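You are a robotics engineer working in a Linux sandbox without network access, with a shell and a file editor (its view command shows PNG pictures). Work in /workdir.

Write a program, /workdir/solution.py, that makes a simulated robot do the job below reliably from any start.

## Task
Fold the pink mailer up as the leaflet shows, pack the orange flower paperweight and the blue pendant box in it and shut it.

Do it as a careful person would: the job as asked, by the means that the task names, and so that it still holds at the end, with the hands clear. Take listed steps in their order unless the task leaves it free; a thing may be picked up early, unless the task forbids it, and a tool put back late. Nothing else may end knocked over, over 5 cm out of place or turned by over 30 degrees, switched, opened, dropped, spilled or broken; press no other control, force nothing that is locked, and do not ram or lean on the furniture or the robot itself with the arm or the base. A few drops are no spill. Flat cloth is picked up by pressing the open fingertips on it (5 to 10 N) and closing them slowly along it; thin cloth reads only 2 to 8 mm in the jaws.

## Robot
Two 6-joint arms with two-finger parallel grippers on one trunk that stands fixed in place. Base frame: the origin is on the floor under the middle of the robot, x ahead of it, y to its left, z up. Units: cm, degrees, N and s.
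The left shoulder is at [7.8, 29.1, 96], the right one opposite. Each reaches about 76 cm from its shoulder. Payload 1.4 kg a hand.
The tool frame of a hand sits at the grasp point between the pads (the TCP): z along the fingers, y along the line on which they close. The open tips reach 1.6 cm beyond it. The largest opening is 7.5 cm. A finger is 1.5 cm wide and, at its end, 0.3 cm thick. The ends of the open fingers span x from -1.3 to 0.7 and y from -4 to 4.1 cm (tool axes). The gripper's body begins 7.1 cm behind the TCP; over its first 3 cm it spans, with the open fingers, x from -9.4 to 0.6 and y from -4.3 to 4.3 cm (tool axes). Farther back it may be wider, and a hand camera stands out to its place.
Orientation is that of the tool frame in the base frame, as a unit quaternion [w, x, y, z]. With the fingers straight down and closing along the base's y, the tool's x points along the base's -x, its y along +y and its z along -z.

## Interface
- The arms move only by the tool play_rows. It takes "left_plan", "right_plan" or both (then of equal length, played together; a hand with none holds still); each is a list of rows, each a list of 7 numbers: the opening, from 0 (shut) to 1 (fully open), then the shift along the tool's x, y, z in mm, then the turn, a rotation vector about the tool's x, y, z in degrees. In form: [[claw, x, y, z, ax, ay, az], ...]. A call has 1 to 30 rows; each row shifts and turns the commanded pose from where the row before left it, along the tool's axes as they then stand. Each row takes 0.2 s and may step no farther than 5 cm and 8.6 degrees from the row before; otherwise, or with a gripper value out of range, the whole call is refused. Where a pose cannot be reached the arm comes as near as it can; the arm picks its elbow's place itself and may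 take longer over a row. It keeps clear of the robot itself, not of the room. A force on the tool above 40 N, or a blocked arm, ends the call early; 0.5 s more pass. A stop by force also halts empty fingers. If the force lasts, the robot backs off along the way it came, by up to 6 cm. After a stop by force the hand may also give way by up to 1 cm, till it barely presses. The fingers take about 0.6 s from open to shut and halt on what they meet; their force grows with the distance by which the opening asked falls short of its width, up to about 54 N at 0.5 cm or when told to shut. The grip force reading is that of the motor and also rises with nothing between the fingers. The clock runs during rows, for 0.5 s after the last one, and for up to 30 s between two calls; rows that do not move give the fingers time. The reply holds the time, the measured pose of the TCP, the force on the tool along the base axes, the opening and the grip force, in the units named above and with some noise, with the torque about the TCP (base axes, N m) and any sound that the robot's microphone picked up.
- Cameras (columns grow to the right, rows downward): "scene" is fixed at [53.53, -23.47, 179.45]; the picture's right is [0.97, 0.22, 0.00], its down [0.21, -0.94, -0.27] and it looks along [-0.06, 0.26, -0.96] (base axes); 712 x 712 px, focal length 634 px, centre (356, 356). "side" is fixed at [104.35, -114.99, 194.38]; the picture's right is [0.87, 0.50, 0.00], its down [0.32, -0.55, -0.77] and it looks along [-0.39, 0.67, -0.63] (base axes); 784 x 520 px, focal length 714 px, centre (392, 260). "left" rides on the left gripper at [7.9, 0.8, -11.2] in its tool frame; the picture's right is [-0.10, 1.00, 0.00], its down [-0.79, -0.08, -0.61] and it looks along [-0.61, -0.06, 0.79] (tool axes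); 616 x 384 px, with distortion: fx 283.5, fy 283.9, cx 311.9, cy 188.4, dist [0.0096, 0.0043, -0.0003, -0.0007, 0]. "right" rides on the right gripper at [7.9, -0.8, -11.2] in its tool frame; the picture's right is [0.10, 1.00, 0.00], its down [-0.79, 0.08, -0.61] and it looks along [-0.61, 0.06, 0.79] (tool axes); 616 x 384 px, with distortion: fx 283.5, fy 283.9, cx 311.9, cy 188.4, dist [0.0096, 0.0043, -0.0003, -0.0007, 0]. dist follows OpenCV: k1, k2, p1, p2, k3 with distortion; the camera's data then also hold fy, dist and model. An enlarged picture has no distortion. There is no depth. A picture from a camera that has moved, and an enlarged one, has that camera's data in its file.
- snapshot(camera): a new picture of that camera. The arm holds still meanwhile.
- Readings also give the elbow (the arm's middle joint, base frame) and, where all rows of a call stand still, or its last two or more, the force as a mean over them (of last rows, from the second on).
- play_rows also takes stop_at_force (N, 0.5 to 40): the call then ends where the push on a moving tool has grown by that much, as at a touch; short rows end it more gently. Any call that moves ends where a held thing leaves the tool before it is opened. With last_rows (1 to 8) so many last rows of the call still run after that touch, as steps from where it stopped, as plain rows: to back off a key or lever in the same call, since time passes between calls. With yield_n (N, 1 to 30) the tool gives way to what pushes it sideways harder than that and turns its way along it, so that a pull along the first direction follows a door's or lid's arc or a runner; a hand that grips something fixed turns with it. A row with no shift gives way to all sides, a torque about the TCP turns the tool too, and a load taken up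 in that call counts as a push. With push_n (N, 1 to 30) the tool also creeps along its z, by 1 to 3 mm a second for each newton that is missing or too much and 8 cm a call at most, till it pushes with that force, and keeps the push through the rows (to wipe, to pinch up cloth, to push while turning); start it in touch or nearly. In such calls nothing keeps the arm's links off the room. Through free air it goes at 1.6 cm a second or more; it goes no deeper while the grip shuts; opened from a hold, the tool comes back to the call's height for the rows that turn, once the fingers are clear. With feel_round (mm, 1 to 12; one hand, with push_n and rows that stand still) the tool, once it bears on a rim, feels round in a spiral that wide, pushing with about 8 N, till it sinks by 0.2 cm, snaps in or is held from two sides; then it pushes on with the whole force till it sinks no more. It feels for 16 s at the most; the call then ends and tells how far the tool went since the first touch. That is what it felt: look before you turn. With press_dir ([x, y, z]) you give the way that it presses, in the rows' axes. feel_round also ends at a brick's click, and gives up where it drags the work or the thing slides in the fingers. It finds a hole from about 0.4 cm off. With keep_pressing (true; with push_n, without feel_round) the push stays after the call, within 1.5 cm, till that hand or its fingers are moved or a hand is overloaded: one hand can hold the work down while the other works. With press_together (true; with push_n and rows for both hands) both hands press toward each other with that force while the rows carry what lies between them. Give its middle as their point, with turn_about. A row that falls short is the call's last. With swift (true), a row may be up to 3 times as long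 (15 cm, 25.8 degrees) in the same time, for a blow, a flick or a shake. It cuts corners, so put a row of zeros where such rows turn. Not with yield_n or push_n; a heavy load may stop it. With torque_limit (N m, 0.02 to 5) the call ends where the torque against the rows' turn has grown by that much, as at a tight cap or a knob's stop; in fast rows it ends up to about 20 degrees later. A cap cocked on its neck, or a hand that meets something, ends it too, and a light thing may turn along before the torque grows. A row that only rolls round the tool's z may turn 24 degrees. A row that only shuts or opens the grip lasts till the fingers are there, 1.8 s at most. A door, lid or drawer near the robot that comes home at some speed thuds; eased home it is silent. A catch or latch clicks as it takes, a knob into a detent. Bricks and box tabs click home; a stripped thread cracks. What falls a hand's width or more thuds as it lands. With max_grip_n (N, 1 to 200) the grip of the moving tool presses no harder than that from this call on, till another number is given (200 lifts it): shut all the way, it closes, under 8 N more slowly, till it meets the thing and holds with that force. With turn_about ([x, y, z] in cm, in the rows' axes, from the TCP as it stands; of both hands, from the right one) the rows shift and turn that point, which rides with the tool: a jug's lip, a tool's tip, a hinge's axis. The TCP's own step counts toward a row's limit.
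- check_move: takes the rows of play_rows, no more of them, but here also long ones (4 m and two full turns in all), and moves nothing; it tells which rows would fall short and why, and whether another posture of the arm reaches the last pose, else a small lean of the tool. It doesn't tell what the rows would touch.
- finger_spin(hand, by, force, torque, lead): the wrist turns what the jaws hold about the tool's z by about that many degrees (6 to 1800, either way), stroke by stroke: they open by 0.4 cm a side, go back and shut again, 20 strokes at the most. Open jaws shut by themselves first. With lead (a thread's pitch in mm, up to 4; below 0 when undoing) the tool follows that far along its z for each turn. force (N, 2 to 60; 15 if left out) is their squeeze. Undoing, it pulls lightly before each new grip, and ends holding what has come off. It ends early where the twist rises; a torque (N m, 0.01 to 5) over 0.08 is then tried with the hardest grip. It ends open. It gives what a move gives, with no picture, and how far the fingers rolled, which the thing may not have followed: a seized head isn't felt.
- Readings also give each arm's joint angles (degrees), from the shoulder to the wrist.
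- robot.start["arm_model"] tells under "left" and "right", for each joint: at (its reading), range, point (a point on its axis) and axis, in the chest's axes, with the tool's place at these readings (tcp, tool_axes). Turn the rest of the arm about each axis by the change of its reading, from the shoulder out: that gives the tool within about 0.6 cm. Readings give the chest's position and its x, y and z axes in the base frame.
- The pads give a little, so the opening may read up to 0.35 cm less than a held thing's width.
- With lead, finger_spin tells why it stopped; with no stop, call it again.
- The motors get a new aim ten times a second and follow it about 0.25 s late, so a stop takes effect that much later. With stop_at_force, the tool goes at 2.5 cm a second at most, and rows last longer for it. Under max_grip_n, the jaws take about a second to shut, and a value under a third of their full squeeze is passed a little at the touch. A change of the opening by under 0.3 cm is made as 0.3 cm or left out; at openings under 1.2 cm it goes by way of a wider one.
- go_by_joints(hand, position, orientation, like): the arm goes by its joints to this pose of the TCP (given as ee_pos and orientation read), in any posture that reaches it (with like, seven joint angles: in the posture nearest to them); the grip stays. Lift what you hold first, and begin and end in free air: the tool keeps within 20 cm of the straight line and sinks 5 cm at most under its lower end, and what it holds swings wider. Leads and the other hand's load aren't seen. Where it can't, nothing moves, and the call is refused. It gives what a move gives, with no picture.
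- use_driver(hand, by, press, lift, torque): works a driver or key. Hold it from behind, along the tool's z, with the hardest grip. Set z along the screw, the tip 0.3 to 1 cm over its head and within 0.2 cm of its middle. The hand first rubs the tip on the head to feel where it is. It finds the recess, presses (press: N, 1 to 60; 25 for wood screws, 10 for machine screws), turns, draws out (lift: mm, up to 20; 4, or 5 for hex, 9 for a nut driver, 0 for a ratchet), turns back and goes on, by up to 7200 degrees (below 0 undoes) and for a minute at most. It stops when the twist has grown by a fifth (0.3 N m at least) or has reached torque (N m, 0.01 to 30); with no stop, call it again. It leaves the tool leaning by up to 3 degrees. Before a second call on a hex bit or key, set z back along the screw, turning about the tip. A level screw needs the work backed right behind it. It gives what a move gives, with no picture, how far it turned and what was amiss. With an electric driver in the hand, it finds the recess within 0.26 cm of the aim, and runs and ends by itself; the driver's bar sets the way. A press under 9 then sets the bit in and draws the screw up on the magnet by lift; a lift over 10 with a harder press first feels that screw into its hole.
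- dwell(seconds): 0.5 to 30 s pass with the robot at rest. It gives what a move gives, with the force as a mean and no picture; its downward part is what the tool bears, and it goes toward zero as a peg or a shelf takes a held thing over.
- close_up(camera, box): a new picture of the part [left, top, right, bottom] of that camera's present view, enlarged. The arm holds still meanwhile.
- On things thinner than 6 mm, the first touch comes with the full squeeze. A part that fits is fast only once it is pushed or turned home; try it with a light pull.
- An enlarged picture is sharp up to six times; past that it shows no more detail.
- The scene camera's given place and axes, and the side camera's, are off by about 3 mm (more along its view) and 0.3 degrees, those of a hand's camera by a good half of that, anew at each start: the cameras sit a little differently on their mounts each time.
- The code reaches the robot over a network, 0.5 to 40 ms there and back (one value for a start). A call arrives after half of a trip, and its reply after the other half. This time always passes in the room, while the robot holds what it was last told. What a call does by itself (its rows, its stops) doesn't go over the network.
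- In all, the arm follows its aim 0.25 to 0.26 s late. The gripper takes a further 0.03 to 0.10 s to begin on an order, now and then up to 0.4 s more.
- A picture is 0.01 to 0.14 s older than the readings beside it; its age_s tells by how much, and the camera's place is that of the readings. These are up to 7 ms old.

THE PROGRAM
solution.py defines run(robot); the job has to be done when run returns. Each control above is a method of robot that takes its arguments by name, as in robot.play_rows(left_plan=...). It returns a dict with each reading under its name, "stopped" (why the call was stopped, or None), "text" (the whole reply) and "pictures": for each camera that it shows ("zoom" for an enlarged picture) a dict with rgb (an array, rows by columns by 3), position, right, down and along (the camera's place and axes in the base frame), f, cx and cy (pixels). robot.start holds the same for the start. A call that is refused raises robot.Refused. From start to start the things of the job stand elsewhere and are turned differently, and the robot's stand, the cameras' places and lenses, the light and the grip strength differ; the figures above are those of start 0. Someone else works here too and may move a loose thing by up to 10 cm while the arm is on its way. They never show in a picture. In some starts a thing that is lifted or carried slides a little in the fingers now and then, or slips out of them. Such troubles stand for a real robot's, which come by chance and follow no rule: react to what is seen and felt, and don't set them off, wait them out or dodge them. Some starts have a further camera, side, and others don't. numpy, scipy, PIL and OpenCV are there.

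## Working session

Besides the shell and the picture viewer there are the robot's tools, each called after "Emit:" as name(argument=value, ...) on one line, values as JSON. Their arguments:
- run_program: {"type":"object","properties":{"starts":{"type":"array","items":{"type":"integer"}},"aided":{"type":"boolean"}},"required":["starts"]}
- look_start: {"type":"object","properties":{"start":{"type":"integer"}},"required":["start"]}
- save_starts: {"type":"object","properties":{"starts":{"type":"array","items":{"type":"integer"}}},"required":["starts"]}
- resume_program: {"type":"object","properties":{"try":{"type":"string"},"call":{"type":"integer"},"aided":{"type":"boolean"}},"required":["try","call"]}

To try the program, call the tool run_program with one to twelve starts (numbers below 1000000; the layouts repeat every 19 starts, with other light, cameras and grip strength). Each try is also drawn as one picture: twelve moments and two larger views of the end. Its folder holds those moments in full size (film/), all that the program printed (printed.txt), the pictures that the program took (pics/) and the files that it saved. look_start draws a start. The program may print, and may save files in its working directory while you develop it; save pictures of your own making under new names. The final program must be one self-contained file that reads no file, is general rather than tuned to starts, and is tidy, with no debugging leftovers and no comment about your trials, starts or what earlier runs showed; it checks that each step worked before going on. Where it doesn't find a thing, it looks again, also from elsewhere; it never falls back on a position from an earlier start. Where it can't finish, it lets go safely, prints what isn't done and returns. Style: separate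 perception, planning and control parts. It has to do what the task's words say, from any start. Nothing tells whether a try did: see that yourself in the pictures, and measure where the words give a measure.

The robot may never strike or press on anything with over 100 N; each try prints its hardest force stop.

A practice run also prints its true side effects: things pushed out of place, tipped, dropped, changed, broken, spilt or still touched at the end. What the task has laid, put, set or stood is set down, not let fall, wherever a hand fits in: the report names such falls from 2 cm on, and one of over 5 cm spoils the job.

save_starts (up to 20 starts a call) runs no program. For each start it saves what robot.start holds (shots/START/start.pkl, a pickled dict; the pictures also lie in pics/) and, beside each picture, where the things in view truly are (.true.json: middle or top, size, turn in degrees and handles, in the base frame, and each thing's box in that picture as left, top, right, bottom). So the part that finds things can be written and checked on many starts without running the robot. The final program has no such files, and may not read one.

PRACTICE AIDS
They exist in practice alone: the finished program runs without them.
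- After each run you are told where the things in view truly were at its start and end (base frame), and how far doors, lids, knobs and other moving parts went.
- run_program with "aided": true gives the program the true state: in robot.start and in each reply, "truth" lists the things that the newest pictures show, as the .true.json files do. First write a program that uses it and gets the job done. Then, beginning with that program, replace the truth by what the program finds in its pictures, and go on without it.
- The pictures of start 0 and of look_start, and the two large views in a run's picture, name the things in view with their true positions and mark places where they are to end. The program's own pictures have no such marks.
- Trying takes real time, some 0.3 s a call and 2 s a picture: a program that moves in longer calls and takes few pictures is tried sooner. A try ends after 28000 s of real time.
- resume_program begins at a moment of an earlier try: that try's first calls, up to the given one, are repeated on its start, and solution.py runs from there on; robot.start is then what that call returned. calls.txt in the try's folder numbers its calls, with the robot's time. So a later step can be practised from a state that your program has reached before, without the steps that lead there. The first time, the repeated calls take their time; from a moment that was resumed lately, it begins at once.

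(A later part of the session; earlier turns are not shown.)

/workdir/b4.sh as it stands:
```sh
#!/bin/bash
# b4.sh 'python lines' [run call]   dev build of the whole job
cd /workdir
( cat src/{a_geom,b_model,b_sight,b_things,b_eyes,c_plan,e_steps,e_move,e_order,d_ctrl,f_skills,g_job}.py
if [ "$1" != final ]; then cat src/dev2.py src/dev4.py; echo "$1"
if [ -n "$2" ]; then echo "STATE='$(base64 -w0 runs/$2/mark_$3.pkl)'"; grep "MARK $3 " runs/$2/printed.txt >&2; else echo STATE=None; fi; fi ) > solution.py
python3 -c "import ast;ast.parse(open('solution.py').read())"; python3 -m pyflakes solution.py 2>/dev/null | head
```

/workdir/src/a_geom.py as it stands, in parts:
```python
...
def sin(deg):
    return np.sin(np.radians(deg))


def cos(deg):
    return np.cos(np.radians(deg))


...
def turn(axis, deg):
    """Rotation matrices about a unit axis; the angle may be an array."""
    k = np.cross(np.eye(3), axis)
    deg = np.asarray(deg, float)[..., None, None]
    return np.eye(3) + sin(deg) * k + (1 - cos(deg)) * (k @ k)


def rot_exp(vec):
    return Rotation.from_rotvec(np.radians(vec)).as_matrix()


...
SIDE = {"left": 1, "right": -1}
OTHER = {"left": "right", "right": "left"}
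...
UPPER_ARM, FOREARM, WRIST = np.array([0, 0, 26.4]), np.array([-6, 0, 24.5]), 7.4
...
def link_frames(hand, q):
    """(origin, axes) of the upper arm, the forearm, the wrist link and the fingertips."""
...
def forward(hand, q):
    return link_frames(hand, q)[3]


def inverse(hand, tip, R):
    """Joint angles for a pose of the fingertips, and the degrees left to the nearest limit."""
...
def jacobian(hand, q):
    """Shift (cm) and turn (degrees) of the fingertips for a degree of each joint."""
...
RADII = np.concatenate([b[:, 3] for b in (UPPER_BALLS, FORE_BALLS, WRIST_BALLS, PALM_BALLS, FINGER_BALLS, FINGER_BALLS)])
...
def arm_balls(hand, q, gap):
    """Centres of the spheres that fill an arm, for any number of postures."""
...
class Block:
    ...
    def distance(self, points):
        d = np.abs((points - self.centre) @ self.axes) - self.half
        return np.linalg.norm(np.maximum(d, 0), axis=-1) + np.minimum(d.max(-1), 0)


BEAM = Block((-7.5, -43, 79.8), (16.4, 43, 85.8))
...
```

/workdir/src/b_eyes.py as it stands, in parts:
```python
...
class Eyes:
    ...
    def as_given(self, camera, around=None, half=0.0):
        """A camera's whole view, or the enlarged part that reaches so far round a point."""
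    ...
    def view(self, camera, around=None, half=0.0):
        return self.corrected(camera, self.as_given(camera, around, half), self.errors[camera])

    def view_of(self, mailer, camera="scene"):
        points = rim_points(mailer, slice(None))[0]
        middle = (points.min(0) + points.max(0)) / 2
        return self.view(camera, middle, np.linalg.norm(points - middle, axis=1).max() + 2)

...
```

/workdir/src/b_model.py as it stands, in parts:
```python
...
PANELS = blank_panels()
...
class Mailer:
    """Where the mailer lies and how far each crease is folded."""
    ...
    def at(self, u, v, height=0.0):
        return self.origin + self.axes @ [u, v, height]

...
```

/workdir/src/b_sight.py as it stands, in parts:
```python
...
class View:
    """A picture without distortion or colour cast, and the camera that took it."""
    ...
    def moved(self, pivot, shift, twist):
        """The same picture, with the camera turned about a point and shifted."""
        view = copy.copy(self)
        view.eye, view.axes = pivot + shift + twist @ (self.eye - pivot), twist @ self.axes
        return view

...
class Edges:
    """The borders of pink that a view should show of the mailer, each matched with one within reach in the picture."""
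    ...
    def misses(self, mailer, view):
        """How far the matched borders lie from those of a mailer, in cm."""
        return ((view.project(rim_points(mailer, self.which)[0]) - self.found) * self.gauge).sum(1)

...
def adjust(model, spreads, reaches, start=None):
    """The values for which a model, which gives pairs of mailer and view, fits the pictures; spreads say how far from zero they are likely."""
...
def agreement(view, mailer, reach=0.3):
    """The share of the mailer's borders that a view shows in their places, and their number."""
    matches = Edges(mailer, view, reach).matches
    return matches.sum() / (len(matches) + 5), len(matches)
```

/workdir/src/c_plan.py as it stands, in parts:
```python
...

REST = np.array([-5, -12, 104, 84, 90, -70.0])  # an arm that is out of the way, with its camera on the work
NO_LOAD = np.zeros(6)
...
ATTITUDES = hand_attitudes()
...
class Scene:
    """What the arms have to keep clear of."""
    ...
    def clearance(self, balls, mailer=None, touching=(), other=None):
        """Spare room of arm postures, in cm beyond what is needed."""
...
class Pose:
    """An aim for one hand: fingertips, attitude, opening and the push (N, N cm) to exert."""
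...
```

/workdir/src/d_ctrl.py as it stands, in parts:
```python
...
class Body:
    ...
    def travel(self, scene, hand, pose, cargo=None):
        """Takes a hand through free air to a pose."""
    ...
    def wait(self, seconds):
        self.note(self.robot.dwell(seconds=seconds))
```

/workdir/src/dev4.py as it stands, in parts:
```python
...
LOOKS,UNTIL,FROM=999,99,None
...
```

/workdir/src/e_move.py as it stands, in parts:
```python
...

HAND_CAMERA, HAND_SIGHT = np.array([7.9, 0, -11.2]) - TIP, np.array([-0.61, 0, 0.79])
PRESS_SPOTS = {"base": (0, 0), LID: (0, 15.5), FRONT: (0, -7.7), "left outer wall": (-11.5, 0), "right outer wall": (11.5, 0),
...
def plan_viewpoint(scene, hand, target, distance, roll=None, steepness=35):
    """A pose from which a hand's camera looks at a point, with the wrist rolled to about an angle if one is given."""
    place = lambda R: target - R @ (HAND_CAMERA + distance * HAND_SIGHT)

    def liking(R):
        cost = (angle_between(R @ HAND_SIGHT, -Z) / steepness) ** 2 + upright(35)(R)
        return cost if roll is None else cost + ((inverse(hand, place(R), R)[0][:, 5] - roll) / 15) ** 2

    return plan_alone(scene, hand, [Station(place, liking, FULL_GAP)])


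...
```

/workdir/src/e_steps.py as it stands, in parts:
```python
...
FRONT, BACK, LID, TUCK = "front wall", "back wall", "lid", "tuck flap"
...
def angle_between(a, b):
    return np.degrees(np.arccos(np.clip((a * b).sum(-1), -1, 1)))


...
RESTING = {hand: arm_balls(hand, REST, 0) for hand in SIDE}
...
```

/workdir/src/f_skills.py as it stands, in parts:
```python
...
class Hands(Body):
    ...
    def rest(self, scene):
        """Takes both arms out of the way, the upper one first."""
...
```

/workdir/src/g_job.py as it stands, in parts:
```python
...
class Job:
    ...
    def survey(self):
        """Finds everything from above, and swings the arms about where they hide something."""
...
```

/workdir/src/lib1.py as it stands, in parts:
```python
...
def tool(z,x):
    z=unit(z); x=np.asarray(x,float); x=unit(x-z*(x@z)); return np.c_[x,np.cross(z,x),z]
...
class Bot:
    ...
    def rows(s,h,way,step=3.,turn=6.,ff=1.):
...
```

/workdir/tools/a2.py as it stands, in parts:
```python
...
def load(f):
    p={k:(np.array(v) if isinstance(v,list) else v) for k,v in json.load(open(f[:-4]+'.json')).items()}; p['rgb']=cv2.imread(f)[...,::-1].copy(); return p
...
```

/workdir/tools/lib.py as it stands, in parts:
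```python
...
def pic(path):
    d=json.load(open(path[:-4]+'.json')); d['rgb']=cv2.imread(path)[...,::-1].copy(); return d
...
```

View /workdir/pics/m.png

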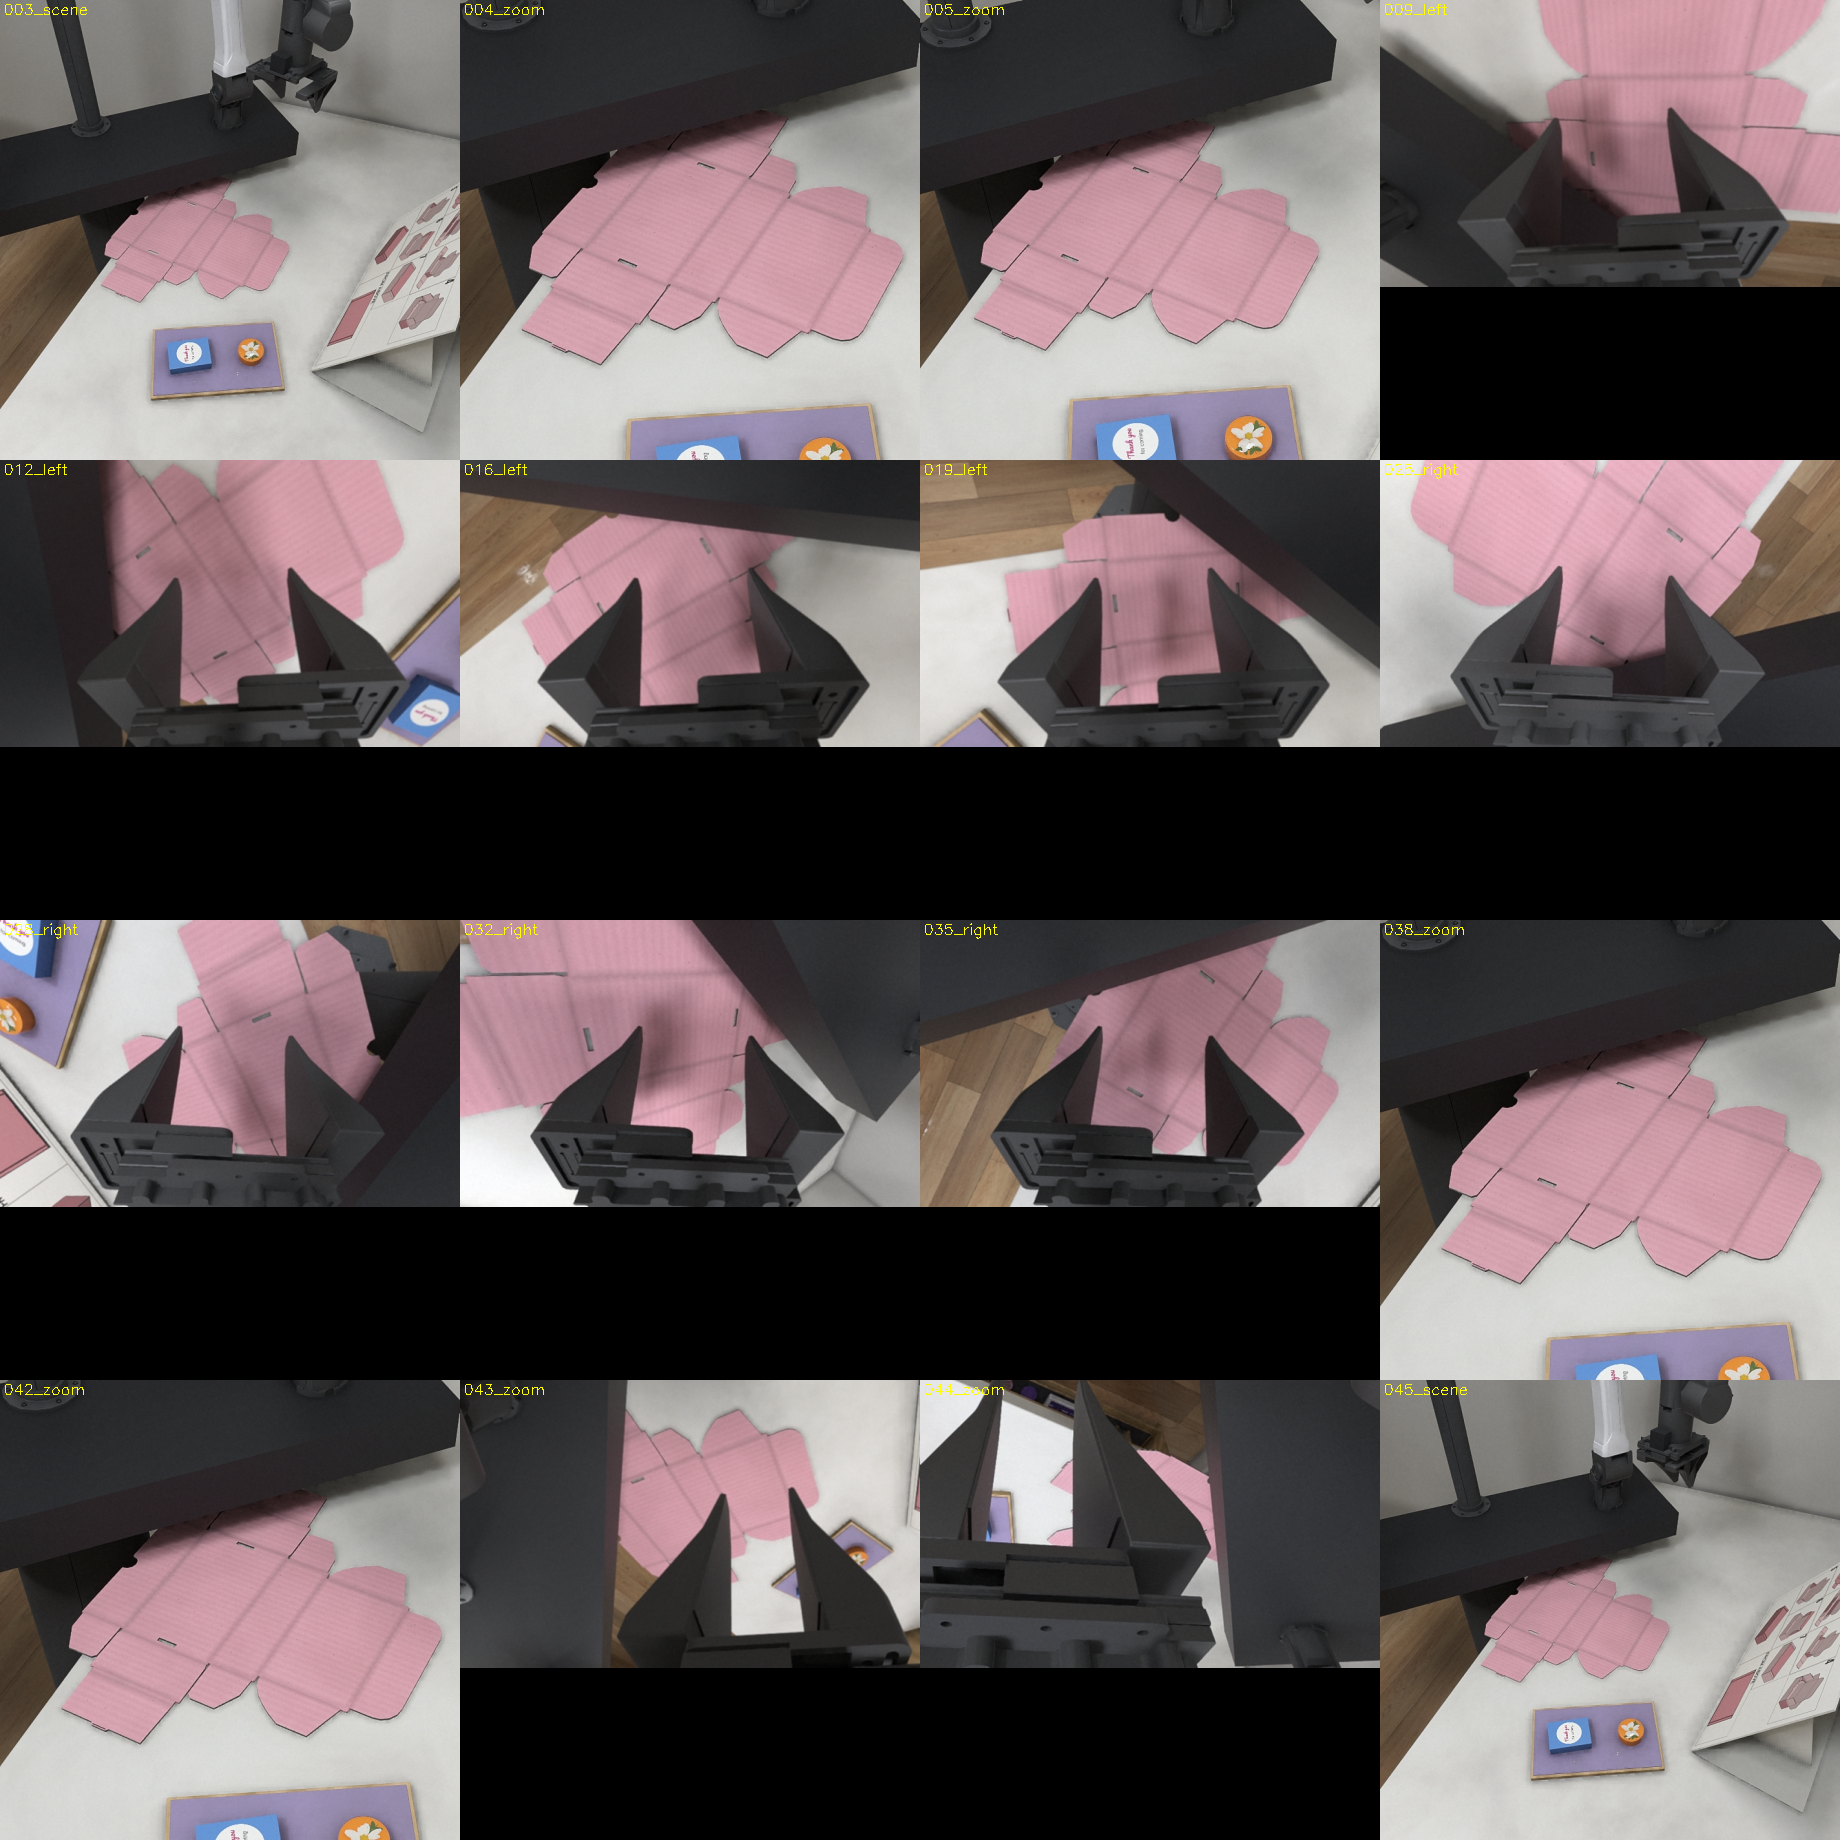

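```bash
cd /workdir
cat > /tmp/t2.py <<'E'
import sys; sys.path.insert(0,'/workdir/tools')
from lib import *
C=np.array([8,.8,-12.8]); A=np.array([[-.1,1,0],[-.79,-.08,-.61],[-.61,-.06,.79]]).T
for q in ([-5,-12,104,76,70,-65],[-5,-12,104,76,110,-65],[-5,-10,104,78,112,-70],[-8,-8,104,76,114,-70]):
    tip,R=forward('left',np.array(q,float)); eye=tip+R@C; ax=R@A
    print(q,tip,'cam',eye,'look',ax[:,2],'beam',(BEAM.distance(arm_balls('left',np.array(q,float),7.5))-RADII)[2:].min())
    for P in ((42,12,76),(42,-12,76),(42,30,74),(62,10,80),(47,10,94),(30,10,74),(25,-15,74)):
        l=(np.array(P)-eye)@ax; print('  ',P,(283*l[:2]/l[2]+[312,188]).round(),round(l[2]),end='')
    print()
E
timeout 60 python3 /tmp/t2.py
```

```text
[-5, -12, 104, 76, 70, -65] [ 30.94  29.6  101.29] cam [ 25.39  40.67 109.96] look [ 0.38 -0.78 -0.49] beam 18.78150992654225
   (42, 12, 76) [319. 105.] 45   (42, -12, 76) [275. 181.] 64   (42, 30, 74) [382. -21.] 32   (62, 10, 80) [414. 154.] 53   (47, 10, 94) [357. 215.] 40   (30, 10, 74) [241.  86.] 43   (25, -15, 74) [194. 169.] 61
[-5, -12, 104, 76, 110, -65] [ 29.3   41.97 103.9 ] cam [ 23.44  44.22 117.65] look [ 0.42 -0.24 -0.88] beam 19.311899903323003
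   (42, 12, 76) [262. 289.] 52   (42, -12, 76) [221. 385.] 58   (42, 30, 74) [296. 198.] 49   (62, 10, 80) [355. 323.] 57   (47, 10, 94) [312. 395.] 39   (30, 10, 74) [191. 283.] 49   (25, -15, 74) [124. 388.] 53
[-5, -10, 104, 78, 112, -70] [ 28.98  42.63 103.5 ] cam [ 24.76  44.7  117.87] look [ 0.3  -0.23 -0.92] beam 18.958475731262517
   (42, 12, 76) [291. 307.] 51   (42, -12, 76) [256. 406.] 57   (42, 30, 74) [320. 213.] 49   (62, 10, 80) [391. 342.] 54   (47, 10, 94) [346. 420.] 37   (30, 10, 74) [222. 302.] 50   (25, -15, 74) [164. 407.] 54
[-8, -8, 104, 76, 114, -70] [ 29.19  44.47 103.15] cam [ 24.93  45.81 117.59] look [ 0.31 -0.18 -0.93] beam 18.75961350622493
   (42, 12, 76) [276. 328.] 50   (42, -12, 76) [235. 432.] 54   (42, 30, 74) [310. 233.] 49   (62, 10, 80) [376. 367.] 53   (47, 10, 94) [326. 452.] 35   (30, 10, 74) [205. 320.] 49   (25, -15, 74) [137. 431.] 52
```

```bash
cd /workdir; sed -i 's/REST = np.array(\[-5, -12, 104, 84, 90, -70.0\])/REST = np.array([-9, -12, 102, 78, 72, -66.0])/' src/c_plan.py
sed -i 's/np.array(\[-0.61, 0, 0.79\])/np.array([-0.38, 0, 0.92])  # the sight line passes above the fingers/; s/\[Station(place, liking, FULL_GAP)\]/[Station(place, liking)]/' src/e_move.py
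cat > /tmp/exp.txt <<'E'
UNTIL=-1
def prepare(job):
    job.scene=Scene(Mailer((40,0),-90),{}); job.survey(); m=job.mailer; rng=np.random.default_rng(1); log=[]
    job.eyes.as_given('scene',m.at(0,6),27)
    for hand in SIDE:
        n=0
        while n<18:
            R=m.axes@ATTITUDES[rng.integers(len(ATTITUDES))]
            if angle_between(R@HAND_SIGHT,-Z)>52: continue
            tip=m.at(rng.uniform(-7,7),rng.uniform(-3,10))-R@(HAND_CAMERA+rng.uniform(24,30)*HAND_SIGHT)
            q,sp=inverse(hand,tip,R)
            if sp<8 or tip[2]<79 or job.scene.clearance(arm_balls(hand,q,0),other=RESTING[OTHER[hand]])<2.5: continue
            job.hands.travel(job.scene,hand,Pose(tip,R,0)); job.hands.wait(.5); job.eyes.as_given(hand); n+=1
        job.hands.rest(job.scene)
    for hand in SIDE: job.eyes.view_of(m,hand)
    job.eyes.view('scene'); pickle.dump((job.eyes.mounts,job.hands.robot.T),open('data.pkl','wb'))
E
./b4.sh "$(cat /tmp/exp.txt)"; timeout 300 python3 tools/off2.py 9
```

```text
cpu 5.1
```

Emit:
run_program(starts=[9,3,18], aided=true)

```text
start 9: the program ran to its end; ended at 175 s after 117 calls; force stops 0; side effects: none; picture: runs/082_start9/film.png
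truly, at the start (base frame, cm): pink mailer middle [41.8, 21.4, 74.1], turned -86.0 degrees; orange flower paperweight middle [52.8, -17.4, 76.2], turned -56.0 degrees; pink mailer inside top [42.2, 21.4, 74.3], turned -86.0 degrees; blue pendant box middle [61.5, -11.5, 76.1], turned -51.0 degrees; pink mailer front wall middle [34.1, 20.8, 74.1], turned to 0.0 degrees (shut 90.0, open 0.0); pink mailer left front ear middle [33.4, 31.5, 74.1], turned to -0.0 degrees (shut 90.0, open 0.0); pink mailer right front ear middle [35.0, 10.1, 74.1], turned to -0.0 degrees (shut 90.0, open 0.0); pink mailer left outer wall middle [41.0, 32.8, 74.1], turned to -0.0 degrees (shut 90.0, open 0.0); pink mailer right outer wall middle [42.7, 9.9, 74.1], turned to -0.0 degrees (shut 90.0, open 0.0); pink mailer left wall top middle [40.8, 35.8, 74.1], turned to -0.0 degrees (shut 90.0, open 0.0); pink mailer back wall middle [49.6, 21.9, 74.1], turned to -0.0 degrees (shut 90.0, open 0.0); pink mailer left inner wall middle [40.6, 38.7, 74.1], turned to -0.0 degrees (shut 90.0, open 0.0); pink mailer right wall top middle [42.9, 6.9, 74.1], turned to -0.0 degrees (shut 90.0, open 0.0); pink mailer left back ear middle [48.7, 32.6, 74.1], turned to 0.0 degrees (shut 90.0, open 0.0); pink mailer right back ear middle [50.3, 11.2, 74.1], turned to 0.0 degrees (shut 90.0, open 0.0); pink mailer right inner wall middle [43.1, 4.0, 74.1], turned to -0.0 degrees (shut 90.0, open 0.0)
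truly, at the end (base frame, cm): pink mailer middle [41.9, 21.3, 74.1], turned -85.0 degrees; orange flower paperweight middle [52.8, -17.4, 76.2], turned -56.0 degrees; pink mailer inside top [42.3, 21.4, 74.3], turned -85.0 degrees; blue pendant box middle [61.5, -11.5, 76.1], turned -51.0 degrees; pink mailer left front ear middle [33.4, 31.4, 74.2], turned to 0.0 degrees (shut 90.0, open 0.0); pink mailer left outer wall middle [41.0, 32.8, 74.2], turned to 0.0 degrees (shut 90.0, open 0.0); pink mailer left wall top middle [40.8, 35.8, 74.2], turned to -0.0 degrees (shut 90.0, open 0.0); pink mailer left inner wall middle [40.6, 38.7, 74.2], turned to -0.0 degrees (shut 90.0, open 0.0); pink mailer front wall middle [34.2, 20.7, 74.2], turned to 0.0 degrees (shut 90.0, open 0.0); pink mailer left back ear middle [48.7, 32.6, 74.2], turned to 0.0 degrees (shut 90.0, open 0.0); pink mailer back wall middle [49.7, 21.9, 74.1], turned to -0.0 degrees (shut 90.0, open 0.0); pink mailer right front ear middle [35.1, 10.0, 74.2], turned to 0.0 degrees (shut 90.0, open 0.0); pink mailer right outer wall middle [42.8, 9.9, 74.2], turned to 0.0 degrees (shut 90.0, open 0.0); pink mailer left lid wing middle [56.6, 32.1, 74.2], turned to 0.0 degrees (shut 90.0, open 0.0); pink mailer right wall top middle [43.1, 6.9, 74.2], turned to -0.0 degrees (shut 90.0, open 0.0); pink mailer lid middle [57.3, 22.5, 74.1], turned to 0.0 degrees (shut 90.0, open 0.0)
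truly, parts that move: pink mailer front wall turns from 90 (shut) to 0 (open) degrees: 0 at the start, 0 to 0 on the way, 0 at the end; pink mailer left front ear turns from 90 (shut) to 0 (open) degrees: -0 at the start, -0 to -0 on the way, 0 at the end; pink mailer right front ear turns from 90 (shut) to 0 (open) degrees: -0 at the start, -0 to -0 on the way, 0 at the end; pink mailer left outer wall turns from 90 (shut) to 0 (open) degrees: -0 at the start, -0 to -0 on the way, 0 at the end; pink mailer right outer wall turns from 90 (shut) to 0 (open) degrees: -0 at the start, -0 to -0 on the way, 0 at the end; pink mailer left wall top turns from 90 (shut) to 0 (open) degrees: -0 at the start, -0 to -0 on the way, -0 at the end; pink mailer back wall turns from 90 (shut) to 0 (open) degrees: -0 at the start, -0 to -0 on the way, -0 at the end; pink mailer left inner wall turns from 90 (shut) to 0 (open) degrees: -0 at the start, -0 to -0 on the way, -0 at the end

start 3: the program ran to its end; ended at 178 s after 119 calls; force stops 0; side effects: none; picture: runs/082_start3/film.png
truly, at the start (base frame, cm): pink mailer middle [41.2, 17.9, 74.1], turned -63.0 degrees; orange flower paperweight middle [43.4, -19.4, 76.2], turned -81.0 degrees; pink mailer inside top [41.6, 18.1, 74.3], turned -63.0 degrees; blue pendant box middle [53.8, -17.8, 76.1], turned -76.0 degrees; pink mailer front wall middle [34.3, 14.3, 74.1], turned to 0.0 degrees (shut 90.0, open 0.0); pink mailer left outer wall middle [35.9, 28.1, 74.1], turned to -0.0 degrees (shut 90.0, open 0.0); pink mailer left front ear middle [29.5, 23.9, 74.1], turned to -0.0 degrees (shut 90.0, open 0.0); pink mailer back wall middle [48.2, 21.5, 74.1], turned to -0.0 degrees (shut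 90.0, open 0.0); pink mailer left wall top middle [34.6, 30.8, 74.1], turned to -0.0 degrees (shut 90.0, open 0.0); pink mailer left back ear middle [43.1, 30.9, 74.1], turned to 0.0 degrees (shut 90.0, open 0.0); pink mailer left inner wall middle [33.2, 33.3, 74.1], turned to -0.0 degrees (shut 90.0, open 0.0); pink mailer right outer wall middle [46.5, 7.7, 74.1], turned to -0.0 degrees (shut 90.0, open 0.0); pink mailer right front ear middle [39.3, 4.8, 74.1], turned to -0.0 degrees (shut 90.0, open 0.0); pink mailer right back ear middle [52.9, 11.9, 74.1], turned to 0.0 degrees (shut 90.0, open 0.0); pink mailer lid middle [54.9, 25.0, 74.1], turned to -0.0 degrees (shut 90.0, open 0.0); pink mailer left lid wing middle [50.6, 33.5, 74.1], turned to 0.0 degrees (shut 90.0, open 0.0)
truly, at the end (base frame, cm): pink mailer middle [41.2, 17.9, 74.1], turned -63.0 degrees; orange flower paperweight middle [43.4, -19.4, 76.2], turned -81.0 degrees; pink mailer inside top [41.6, 18.1, 74.3], turned -63.0 degrees; blue pendant box middle [53.8, -17.8, 76.1], turned -76.0 degrees; pink mailer left inner wall middle [33.2, 33.3, 74.1], turned to -0.0 degrees (shut 90.0, open 0.0); pink mailer left wall top middle [34.6, 30.8, 74.1], turned to -0.0 degrees (shut 90.0, open 0.0); pink mailer left outer wall middle [35.9, 28.1, 74.1], turned to -0.0 degrees (shut 90.0, open 0.0); pink mailer left front ear middle [29.5, 23.9, 74.1], turned to -0.0 degrees (shut 90.0, open 0.0); pink mailer left back ear middle [43.1, 30.9, 74.1], turned to 0.0 degrees (shut 90.0, open 0.0); pink mailer front wall middle [34.3, 14.3, 74.1], turned to 0.0 degrees (shut 90.0, open 0.0); pink mailer left lid wing middle [50.6, 33.5, 74.1], turned to 0.0 degrees (shut 90.0, open 0.0); pink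 mailer back wall middle [48.2, 21.5, 74.1], turned to -0.0 degrees (shut 90.0, open 0.0); purple gift board middle [49.3, -18.5, 74.5], turned -81.0 degrees; pink mailer lid middle [54.9, 25.0, 74.1], turned to -0.0 degrees (shut 90.0, open 0.0); pink mailer right front ear middle [39.3, 4.8, 74.1], turned to -0.0 degrees (shut 90.0, open 0.0); pink mailer right outer wall middle [46.5, 7.7, 74.1], turned to -0.0 degrees (shut 90.0, open 0.0)
truly, parts that move: pink mailer front wall turns from 90 (shut) to 0 (open) degrees: 0 at the start, 0 to 0 on the way, 0 at the end; pink mailer left outer wall turns from 90 (shut) to 0 (open) degrees: -0 at the start, -0 to -0 on the way, -0 at the end; pink mailer left front ear turns from 90 (shut) to 0 (open) degrees: -0 at the start, -0 to -0 on the way, -0 at the end; pink mailer back wall turns from 90 (shut) to 0 (open) degrees: -0 at the start, -0 to -0 on the way, -0 at the end; pink mailer left wall top turns from 90 (shut) to 0 (open) degrees: -0 at the start, -0 to -0 on the way, -0 at the end; pink mailer left back ear turns from 90 (shut) to 0 (open) degrees: 0 at the start, 0 to 0 on the way, 0 at the end; pink mailer left inner wall turns from 90 (shut) to 0 (open) degrees: -0 at the start, -0 to -0 on the way, -0 at the end; pink mailer right outer wall turns from 90 (shut) to 0 (open) degrees: -0 at the start, -0 to -0 on the way, -0 at the end

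start 18: the program ran to its end; ended at 168 s after 121 calls; force stops 0; side effects: none; picture: runs/082_start18/film.png
truly, at the start (base frame, cm): pink mailer middle [46.5, 23.8, 74.1], turned -114.0 degrees; orange flower paperweight middle [49.0, -13.9, 76.2], turned -143.0 degrees; pink mailer inside top [46.9, 23.6, 74.3], turned -114.0 degrees; blue pendant box middle [55.3, -22.3, 76.1], turned -138.0 degrees; pink mailer front wall middle [39.4, 26.9, 74.1], turned to 0.0 degrees (shut 90.0, open 0.0); pink mailer left front ear middle [43.9, 36.7, 74.1], turned to -0.0 degrees (shut 90.0, open 0.0); pink mailer right front ear middle [35.2, 17.1, 74.1], turned to -0.0 degrees (shut 90.0, open 0.0); pink mailer left outer wall middle [51.2, 34.3, 74.1], turned to -0.0 degrees (shut 90.0, open 0.0); pink mailer right outer wall middle [41.8, 13.3, 74.1], turned to -0.0 degrees (shut 90.0, open 0.0); pink mailer left wall top middle [52.4, 37.0, 74.1], turned to -0.0 degrees (shut 90.0, open 0.0); pink mailer back wall middle [53.7, 20.6, 74.1], turned to -0.0 degrees (shut 90.0, open 0.0); pink mailer right wall top middle [40.6, 10.5, 74.1], turned to -0.0 degrees (shut 90.0, open 0.0); pink mailer left inner wall middle [53.6, 39.6, 74.1], turned to -0.0 degrees (shut 90.0, open 0.0); pink mailer right inner wall middle [39.4, 7.9, 74.1], turned to -0.0 degrees (shut 90.0, open 0.0); pink mailer left back ear middle [57.9, 30.4, 74.1], turned to 0.0 degrees (shut 90.0, open 0.0); pink mailer right back ear middle [49.1, 10.8, 74.1], turned to 0.0 degrees (shut 90.0, open 0.0)
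truly, at the end (base frame, cm): pink mailer middle [46.5, 23.8, 74.1], turned -114.0 degrees; orange flower paperweight middle [49.0, -13.9, 76.2], turned -143.0 degrees; pink mailer inside top [46.9, 23.6, 74.3], turned -114.0 degrees; blue pendant box middle [55.3, -22.3, 76.1], turned -138.0 degrees; pink mailer front wall middle [39.4, 26.9, 74.1], turned to 0.0 degrees (shut 90.0, open 0.0); pink mailer left front ear middle [43.9, 36.7, 74.1], turned to -0.0 degrees (shut 90.0, open 0.0); pink mailer right front ear middle [35.2, 17.1, 74.1], turned to -0.0 degrees (shut 90.0, open 0.0); pink mailer left outer wall middle [51.2, 34.3, 74.1], turned to -0.0 degrees (shut 90.0, open 0.0); pink mailer right outer wall middle [41.8, 13.3, 74.1], turned to -0.0 degrees (shut 90.0, open 0.0); pink mailer left wall top middle [52.4, 37.0, 74.1], turned to -0.0 degrees (shut 90.0, open 0.0); pink mailer right wall top middle [40.6, 10.5, 74.1], turned to -0.0 degrees (shut 90.0, open 0.0); pink mailer left inner wall middle [53.6, 39.6, 74.1], turned to -0.0 degrees (shut 90.0, open 0.0); pink mailer right inner wall middle [39.4, 7.9, 74.1], turned to -0.0 degrees (shut 90.0, open 0.0); purple gift board middle [52.6, -18.7, 74.5], turned -143.0 degrees; pink mailer back wall middle [53.7, 20.6, 74.1], turned to -0.0 degrees (shut 90.0, open 0.0); pink mailer left back ear middle [57.9, 30.4, 74.1], turned to 0.0 degrees (shut 90.0, open 0.0)
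truly, parts that move: pink mailer front wall turns from 90 (shut) to 0 (open) degrees: 0 at the start, 0 to 0 on the way, 0 at the end; pink mailer left front ear turns from 90 (shut) to 0 (open) degrees: -0 at the start, -0 to -0 on the way, -0 at the end; pink mailer right front ear turns from 90 (shut) to 0 (open) degrees: -0 at the start, -0 to -0 on the way, -0 at the end; pink mailer left outer wall turns from 90 (shut) to 0 (open) degrees: -0 at the start, -0 to -0 on the way, -0 at the end; pink mailer right outer wall turns from 90 (shut) to 0 (open) degrees: -0 at the start, -0 to -0 on the way, -0 at the end; pink mailer left wall top turns from 90 (shut) to 0 (open) degrees: -0 at the start, -0 to -0 on the way, -0 at the end; pink mailer back wall turns from 90 (shut) to 0 (open) degrees: -0 at the start, -0 to -0 on the way, -0 at the end; pink mailer right wall top turns from 90 (shut) to 0 (open) degrees: -0 at the start, -0 to -0 on the way, -0 at the end
```

```bash
cd /workdir; cat > tools/cal.py <<'E'
import sys; sys.path.insert(0,'/workdir/tools')
from lib import *
def exact(T):
    A=[];B=[]
    for k,t in T.items():
        if k in PANELS and 'now' in t and ('outer' in k or 'inner' in k or k in(FRONT,BACK,LID,TUCK)):
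            o=PANELS[k][3]; A.append((o.min(0)+o.max(0))[:2]/2); B.append(t['centre'][:2])
    m=T['pink mailer']; A.append((0,0)); B.append(m['centre'][:2]); A,B=np.array(A),np.array(B)
    x=least_squares(lambda x:(A@turn(Z,x[2])[:2,:2].T+x[:2]-B).ravel(),[*B[-1],m['yaw']],loss='soft_l1',f_scale=.05).x; return Mailer(x,x[2])
out={}
for run in sys.argv[1:]:
    mounts,T=pickle.load(open(f'/workdir/runs/{run}/data.pkl','rb')); m=exact(T); print(run,m.place)
    for hand in SIDE:
        place,axes=mounts[hand]; views=[View(pic(p)) for p in sorted(glob.glob(f'/workdir/runs/{run}/pics/*_{hand}.png'))[1:]]
        qs=[]
        for v in views: R=v.axes@axes.T; qs.append(inverse(hand,v.eye-R@place,R)[0])
        def at(v,q):
            v=copy.copy(v); tip,R=forward(hand,q); v.eye,v.axes=tip+R@place,R@axes; return v
        off=adjust(lambda x:[(m,at(v,q+x)) for v,q in zip(views,qs)],[2]*6,(4,3,2,1.4,1,.7,.5)); print(hand,off); rows=[]
        for v,q in zip(views,qs):
            v0=at(v,q+off); tip,R=forward(hand,q+off); mv=lambda x:v0.moved(tip,x[:3],rot_exp(x[3:]))
            x=adjust(lambda x:[(m,mv(x))],[1,1,1,3,3,3],(1,.7,.5,.3,.2,.2,.15)); e=Edges(m,mv(x),.15)
            J=np.array([(e.misses(m,mv(x+.01*d))-e.misses(m,mv(x)))/.01 for d in np.eye(6)]).T*np.sqrt(e.matches)[:,None]; H=J.T@J/.05**2/6
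            print('  ',q.round(),x,'%.2f %d'%agreement(mv(x),m,.2),np.sqrt(np.diag(np.linalg.inv(H+np.eye(6)*.1)))[[0,1,2,3]])
            rows.append((q,off,x,H))
        out[run,hand]=rows
pickle.dump(out,open('/workdir/pics/cal.pkl','wb'))
E
timeout 500 python3 tools/cal.py 082_start3 082_start18 082_start9 > /tmp/cal.log; head -40 /tmp/cal.log; cat /tmp/maps.log
```

```text
082_start3 [ 41.2   17.88 -62.61]
left [-0.96 -0.02 -0.04  0.38 -0.76  1.55]
   [ 56.  43. 103.  55. 142.   3.] [ 0.38 -0.06  0.01 -0.04 -0.81 -0.12] 0.60 164 [0.07 0.14 0.1  0.17]
   [11. 41. 67. 80. 91. 39.] [ 0.29 -0.15 -0.06  0.25 -0.24 -0.15] 0.69 241 [0.05 0.08 0.03 0.19]
   [ 20.  13. 122.  30.  86. -73.] [-0.21  0.05 -0.13  0.38  0.11  0.4 ] 0.63 149 [0.12 0.08 0.08 0.19]
   [ -8.  39.  84.  59.  66. -41.] [ 0.27 -0.52  0.16  0.19  0.48 -0.26] 0.65 244 [0.03 0.03 0.04 0.09]
   [-15.  36. 112.  19.  44.  48.] [ 0.24 -0.54  0.03  0.12  1.14 -0.04] 0.72 135 [0.03 0.07 0.1  0.31]
   [ 31.  30.  92.  50. 103.  -3.] [-0.01  0.02 -0.04  0.14  0.29 -0.  ] 0.61 241 [0.04 0.09 0.06 0.17]
   [  49.   20.  117.   45.  121. -103.] [-0.1   0.18 -0.17  0.7  -0.87  0.13] 0.63 266 [0.06 0.07 0.03 0.2 ]
   [ -0.  26. 104.  43.  76.  28.] [ 0.17 -0.42  0.13  0.36  0.61  0.06] 0.71 176 [0.04 0.08 0.06 0.2 ]
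   [ 13.   6. 121.  38.  85. -49.] [ 0.01 -0.15  0.02  0.07  0.59  0.24] 0.56 215 [0.04 0.07 0.04 0.14]
   [-3. 43. 76. 69. 59. 22.] [ 0.33 -0.41 -0.    0.43  0.35 -0.26] 0.60 269 [0.07 0.06 0.05 0.17]
   [ 20.  36.  84.  60.  98. 107.] [ 0.08  0.12 -0.1   0.19 -0.03  0.17] 0.64 232 [0.05 0.04 0.04 0.15]
   [12. 34. 84. 64. 82. 99.] [ 0.01  0.02 -0.18  0.24 -0.17 -0.09] 0.68 239 [0.05 0.05 0.04 0.17]
   [ 38.  32. 124.  12. 136. -90.] [ 0.03  0.   -0.16  0.26 -0.22  0.03] 0.76 257 [0.03 0.03 0.02 0.12]
   [-16.  60.  71.  65.  36.   3.] [ 0.41 -0.45  0.1   0.12  0.73 -0.59] 0.72 175 [0.04 0.03 0.08 0.16]
   [ 13.   6. 146.  -4.  83. 102.] [ 0.11  0.22 -0.18 -0.09  0.34  0.19] 0.70 185 [0.06 0.07 0.05 0.2 ]
   [ 16.  10. 126.  22.  81.  75.] [ 0.1   0.32 -0.07  0.08  0.2   0.22] 0.63 259 [0.04 0.06 0.03 0.17]
   [ 4. 46. 76. 65. 67.  0.] [ 0.28 -0.4   0.11  0.53  0.4  -0.18] 0.65 225 [0.04 0.06 0.04 0.16]
   [17. 30. 91. 65. 96. 44.] [ 0.32 -0.13 -0.04  0.28 -0.26  0.19] 0.60 287 [0.03 0.06 0.03 0.16]
right [-0.2  -0.5   1.26 -0.47  0.63 -0.02]
   [ 65.  47.  99.  -7. 116. -93.] [-0.29  0.12 -0.31  0.31 -0.18  0.14] 0.67 197 [0.03 0.06 0.09 0.29]
   [ 30.  55.  81.  27.  45. 100.] [ 0.13  0.25  0.06 -0.96 -0.32 -0.28] 0.75 210 [0.04 0.04 0.06 0.13]
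   [41. 55. 46. 67. 79. 75.] [ 0.07  0.29  0.24 -0.64 -0.79 -0.98] 0.64 243 [0.04 0.08 0.07 0.19]
   [48. 55. 63. 41. 80. 82.] [-0.17  0.29 -0.03 -0.65 -0.59 -0.44] 0.68 187 [0.03 0.09 0.04 0.21]
   [ 29.  51.  92.  -2.  48. 108.] [ 0.02  0.22  0.02 -0.76 -0.1  -0.31] 0.73 191 [0.04 0.03 0.06 0.15]
   [ 67.  35. 118. -12. 118. -91.] [-0.05  0.17 -0.3   0.2  -0.19  0.01] 0.52 198 [0.07 0.05 0.16 0.34]
   [ 68.  47.  92.   7. 126. -61.] [-0.13  0.17 -0.08  0.12 -0.21 -0.01] 0.55 163 [0.07 0.1  0.1  0.19]
   [37. 49. 84. 13. 53. 81.] [-0.01  0.22  0.09 -0.61 -0.34 -0.39] 0.65 196 [0.04 0.08 0.08 0.26]
   [37. 53. 73. 26. 61. 48.] [ 0.07  0.04  0.16 -0.38 -0.38 -0.8 ] 0.56 211 [0.04 0.04 0.05 0.13]
   [55. 48. 72. 29. 95. 55.] [-0.44  0.31 -0.12 -0.15 -0.68 -0.01] 0.55 232 [0.04 0.09 0.04 0.14]
   [ 51.  46.  76.  35.  90. -36.] [-0.36  0.38 -0.02 -0.15 -0.49 -0.38] 0.64 236 [0.04 0.04 0.05 0.12]
   [ 53.  44.  73.  42. 100. -96.] [-0.26  0.14 -0.05 -0.18 -0.26 -0.53] 0.64 263 [0.03 0.04 0.05 0.13]
   [54. 55. 46. 63. 89. 87.] [ 0.07  0.14  0.04 -0.45 -0.95 -0.72] 0.63 221 [0.04 0.09 0.05 0.17]
   [ 52.  58.  52.  41. 103. -38.] [-0.51  0.39 -0.05  0.3  -0.38  0.04] 0.60 253 [0.05 0.03 0.04 0.14]
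   [53. 50. 73. 27. 84. 87.] [ 0.    0.07 -0.12 -0.73 -0.66 -0.74] 0.64 201 [0.03 0.08 0.04 0.18]
   [33. 58. 66. 39. 54. 72.] [ 0.23  0.1   0.12 -0.74 -0.49 -0.89] 0.65 237 [0.03 0.04 0.07 0.16]
   [51. 48. 76. 26. 83. 85.] [-0.23  0.23 -0.03 -0.49 -0.49 -0.32] 0.65 190 [0.03 0.09 0.04 0.19]
   [ 52.  31. 121. -19.  89. -95.] [-0.05  0.15 -0.23 -0.04  0.06 -0.15] 0.57 177 [0.04 0.04 0.12 0.21]
082_start18 [  46.51   23.78 -114.07]
liftF 0.05
liftLE 0.05
K52 0.76
K88 1.64
liftLI 0.05
LFE 1.28
```

```bash
cd /workdir; cat > tools/cal2.py <<'E'
import sys; sys.path.insert(0,'/workdir/tools')
from lib import *
D=pickle.load(open('/workdir/pics/cal.pkl','rb'))
def grav(hand,q,com=(-3,0,-12.)):
    side=SIDE[hand]; (sh,up),(el,fo),(ce,wr),(tip,tool)=link_frames(hand,q); kn=el+fo@FOREARM
    pts=[sh,sh,el,kn,ce,ce]; ax=[-side*Z,up[:,1],up[:,1],up[:,1],-side*wr[:,0],-side*tool[:,2]]
    ms=[(1,1.2,(sh+el)/2),(2,1.0,(el+kn)/2),(3,.5,(kn+ce)/2-2*wr[:,0]),(5,.9,tip+tool@com)]
    return np.array([sum(m*np.cross(ax[j],c-pts[j])@(-9.81*Z)/100 for k,m,c in ms if k>=j) for j in range(6)])
def fit(name,shared,own=None,keys=None,show=True):
    keys=keys or list(D); rows=[];ys=[];raw=[]
    for n,key in enumerate(keys):
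        hand=key[1]
        for q,off,x,H in D[key]:
            J=jacobian(hand,q+off); tip,R=forward(hand,q+off); M=np.zeros((6,6)); M[:3,:3]=R; M[3:,3:]=R; M[:3,3:]=np.radians(np.cross(R.T,-R@HAND_CAMERA).T)
            y=x+J@off; o=np.c_[J,M] if own is None else np.c_[J,M,own(hand,q,J,R)]; A=np.zeros((6,o.shape[1]*len(keys))); A[:,n*o.shape[1]:(n+1)*o.shape[1]]=o
            A=np.c_[shared(hand,q,J,R),A]; W=np.linalg.cholesky(np.linalg.inv(np.linalg.inv(H+1e-3*np.eye(6))+np.diag([.03,.03,.03,.05,.05,.05])**2)).T; rows.append(W@A); ys.append(W@y); raw.append((A,y))
    A=np.vstack(rows); y=np.concatenate(ys); ns=A.shape[1]-o.shape[1]*len(keys); pr=np.r_[[3]*ns,([3]*6+[.16]*6+[.3]*(o.shape[1]-12))*len(keys)]
    x=np.linalg.solve(A.T@A+np.diag(pr**-2.),A.T@y)
    for _ in range(5): w=1/(1+((y-A@x)/3)**2); x=np.linalg.solve(A.T*w@A+np.diag(pr**-2.),A.T*w@y)
    res=np.array([y-A@x for A,y in raw]); print(name,'chi %.2f'%np.sqrt(np.mean((y-A@x)**2)),'rms',np.sqrt((res**2).mean(0)),'shared',x[:ns])
    if show: 
        for k,r in zip(keys,x[ns:].reshape(len(keys),-1)): print('    ',k,r)
    return res
none=lambda h,q,J,R:np.zeros((6,0))
flex=lambda h,q,J,R:(J*grav(h,q))[:,1:]
lash=lambda h,q,J,R:(J*np.tanh(grav(h,q)/.1))[:,1:]
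if __name__=='__main__':
    fit('const',none,show=False); fit('flex',flex); fit('lash',lash,show=False); fit('both',lambda *a:np.c_[flex(*a),lash(*a)],show=False)
    fit('gain',lambda *a:np.c_[flex(*a)],lambda h,q,J,R:J*(q-[20,35,90,40,90,0])/57)
    fit('harm',lambda *a:np.c_[flex(*a)],lambda h,q,J,R:np.c_[J*sin(q),J*cos(q)],show=False)
    fit('ownflex',flex,flex)
E
timeout 200 python3 tools/cal2.py
```

```text
const chi 3.28 rms [0.19 0.15 0.15 0.23 0.3  0.23] shared []
flex chi 2.98 rms [0.16 0.16 0.16 0.26 0.27 0.23] shared [0.01 0.07 0.79 0.05 0.19]
     ('082_start3', 'left') [-0.65 -0.4  -0.68  0.96 -0.35  1.91 -0.24 -0.1   0.32  0.13  0.26  0.01]
     ('082_start3', 'right') [ 0.05 -0.55  0.74 -0.89  1.06  0.2  -0.05  0.04  0.07 -0.15 -0.26 -0.01]
     ('082_start18', 'left') [-0.25 -1.67  1.47 -1.75 -0.29 -0.06  0.15  0.23 -0.28 -0.13  0.04 -0.05]
     ('082_start18', 'right') [ 0.32 -1.03  1.96 -3.46  0.21  1.13 -0.06  0.13  0.26 -0.19 -0.28 -0.02]
     ('082_start9', 'left') [ 0.4   0.4  -2.52  2.81  0.57 -3.78 -0.22  0.    0.61  0.02  0.09  0.01]
     ('082_start9', 'right') [ 0.13  0.5  -1.22  1.61  2.46 -0.49 -0.12  0.06  0.57 -0.03 -0.08 -0.01]
lash chi 3.02 rms [0.16 0.16 0.16 0.23 0.27 0.23] shared [-0.21  0.12  0.29 -0.01  0.04]
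both chi 2.94 rms [0.16 0.16 0.16 0.25 0.26 0.23] shared [ 0.01  0.02  0.55 -0.32 -3.17 -0.36  0.09  0.16  0.11  0.39]
gain chi 2.43 rms [0.13 0.12 0.14 0.24 0.29 0.23] shared [ 0.01  0.11  0.5   0.44 -1.61]
     ('082_start3', 'left') [-0.73  0.09 -1.12  0.86 -0.43  1.87 -0.21 -0.07  0.09  0.08  0.14  0.01 -0.69 -0.05  0.1  -0.11  0.37  0.05]
     ('082_start3', 'right') [-0.05 -0.56  0.66 -0.82  1.15  0.29 -0.04  0.06  0.12 -0.08 -0.26 -0.01  0.28 -0.53 -0.15 -0.17  0.35 -0.04]
     ('082_start18', 'left') [-0.31 -1.67  1.52 -1.93 -0.32 -0.06  0.13  0.23 -0.42 -0.14  0.08 -0.05 -0.21  0.18 -0.4  -0.44  0.15  0.01]
     ('082_start18', 'right') [ 0.14 -1.21  1.87 -3.32  0.18  1.12 -0.08  0.15  0.38 -0.23 -0.26 -0.03  0.36 -0.19 -0.48 -0.16  0.25 -0.14]
     ('082_start9', 'left') [ 0.22  0.92 -2.7   2.23  0.58 -3.77 -0.14 -0.02  0.26  0.   -0.03  0.01 -0.82 -0.13  0.43 -0.07  0.49 -0.06]
     ('082_start9', 'right') [ 0.33  0.48 -1.52  1.96  2.5  -0.48 -0.11  0.05  0.53  0.01  0.01 -0.01 -0.32  0.2   0.38 -0.02 -0.24 -0.05]
harm chi 2.36 rms [0.12 0.12 0.14 0.24 0.31 0.23] shared [-0.02  0.01  0.85  0.38 -2.05]
ownflex chi 2.65 rms [0.14 0.15 0.14 0.27 0.3  0.23] shared [0.01 0.   0.82 0.08 0.24]
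     ('082_start3', 'left') [-0.63 -0.55 -0.04  1.13 -0.35  1.94 -0.26 -0.07  0.37  0.13  0.29  0.01  0.01 -0.12  0.16 -0.11  0.12]
     ('082_start3', 'right') [ 0.08  0.49 -0.37 -1.03  1.11  0.25 -0.06  0.05  0.04 -0.09 -0.27 -0.01 -0.1   0.32 -0.14 -0.08 -0.3 ]
     ('082_start18', 'left') [-0.25 -2.71  1.75 -1.72 -0.3  -0.06  0.14  0.24 -0.27 -0.11  0.07 -0.05  0.11  0.01  0.07  0.17 -0.04]
     ('082_start18', 'right') [ 0.3  -1.2   1.51 -2.93  0.14  1.09 -0.06  0.12  0.25 -0.26 -0.29 -0.02  0.02  0.12 -0.62  0.06  0.28]
     ('082_start9', 'left') [ 0.37  0.7  -1.12  2.33  0.58 -3.82 -0.23  0.01  0.48  0.04  0.1   0.01 -0.04 -0.19  0.43 -0.65  0.05]
     ('082_start9', 'right') [ 0.13  0.36 -0.13  1.57  2.47 -0.49 -0.1   0.06  0.63  0.01  0.02 -0.01 -0.01 -0.14  0.11  0.61 -0.11]
```

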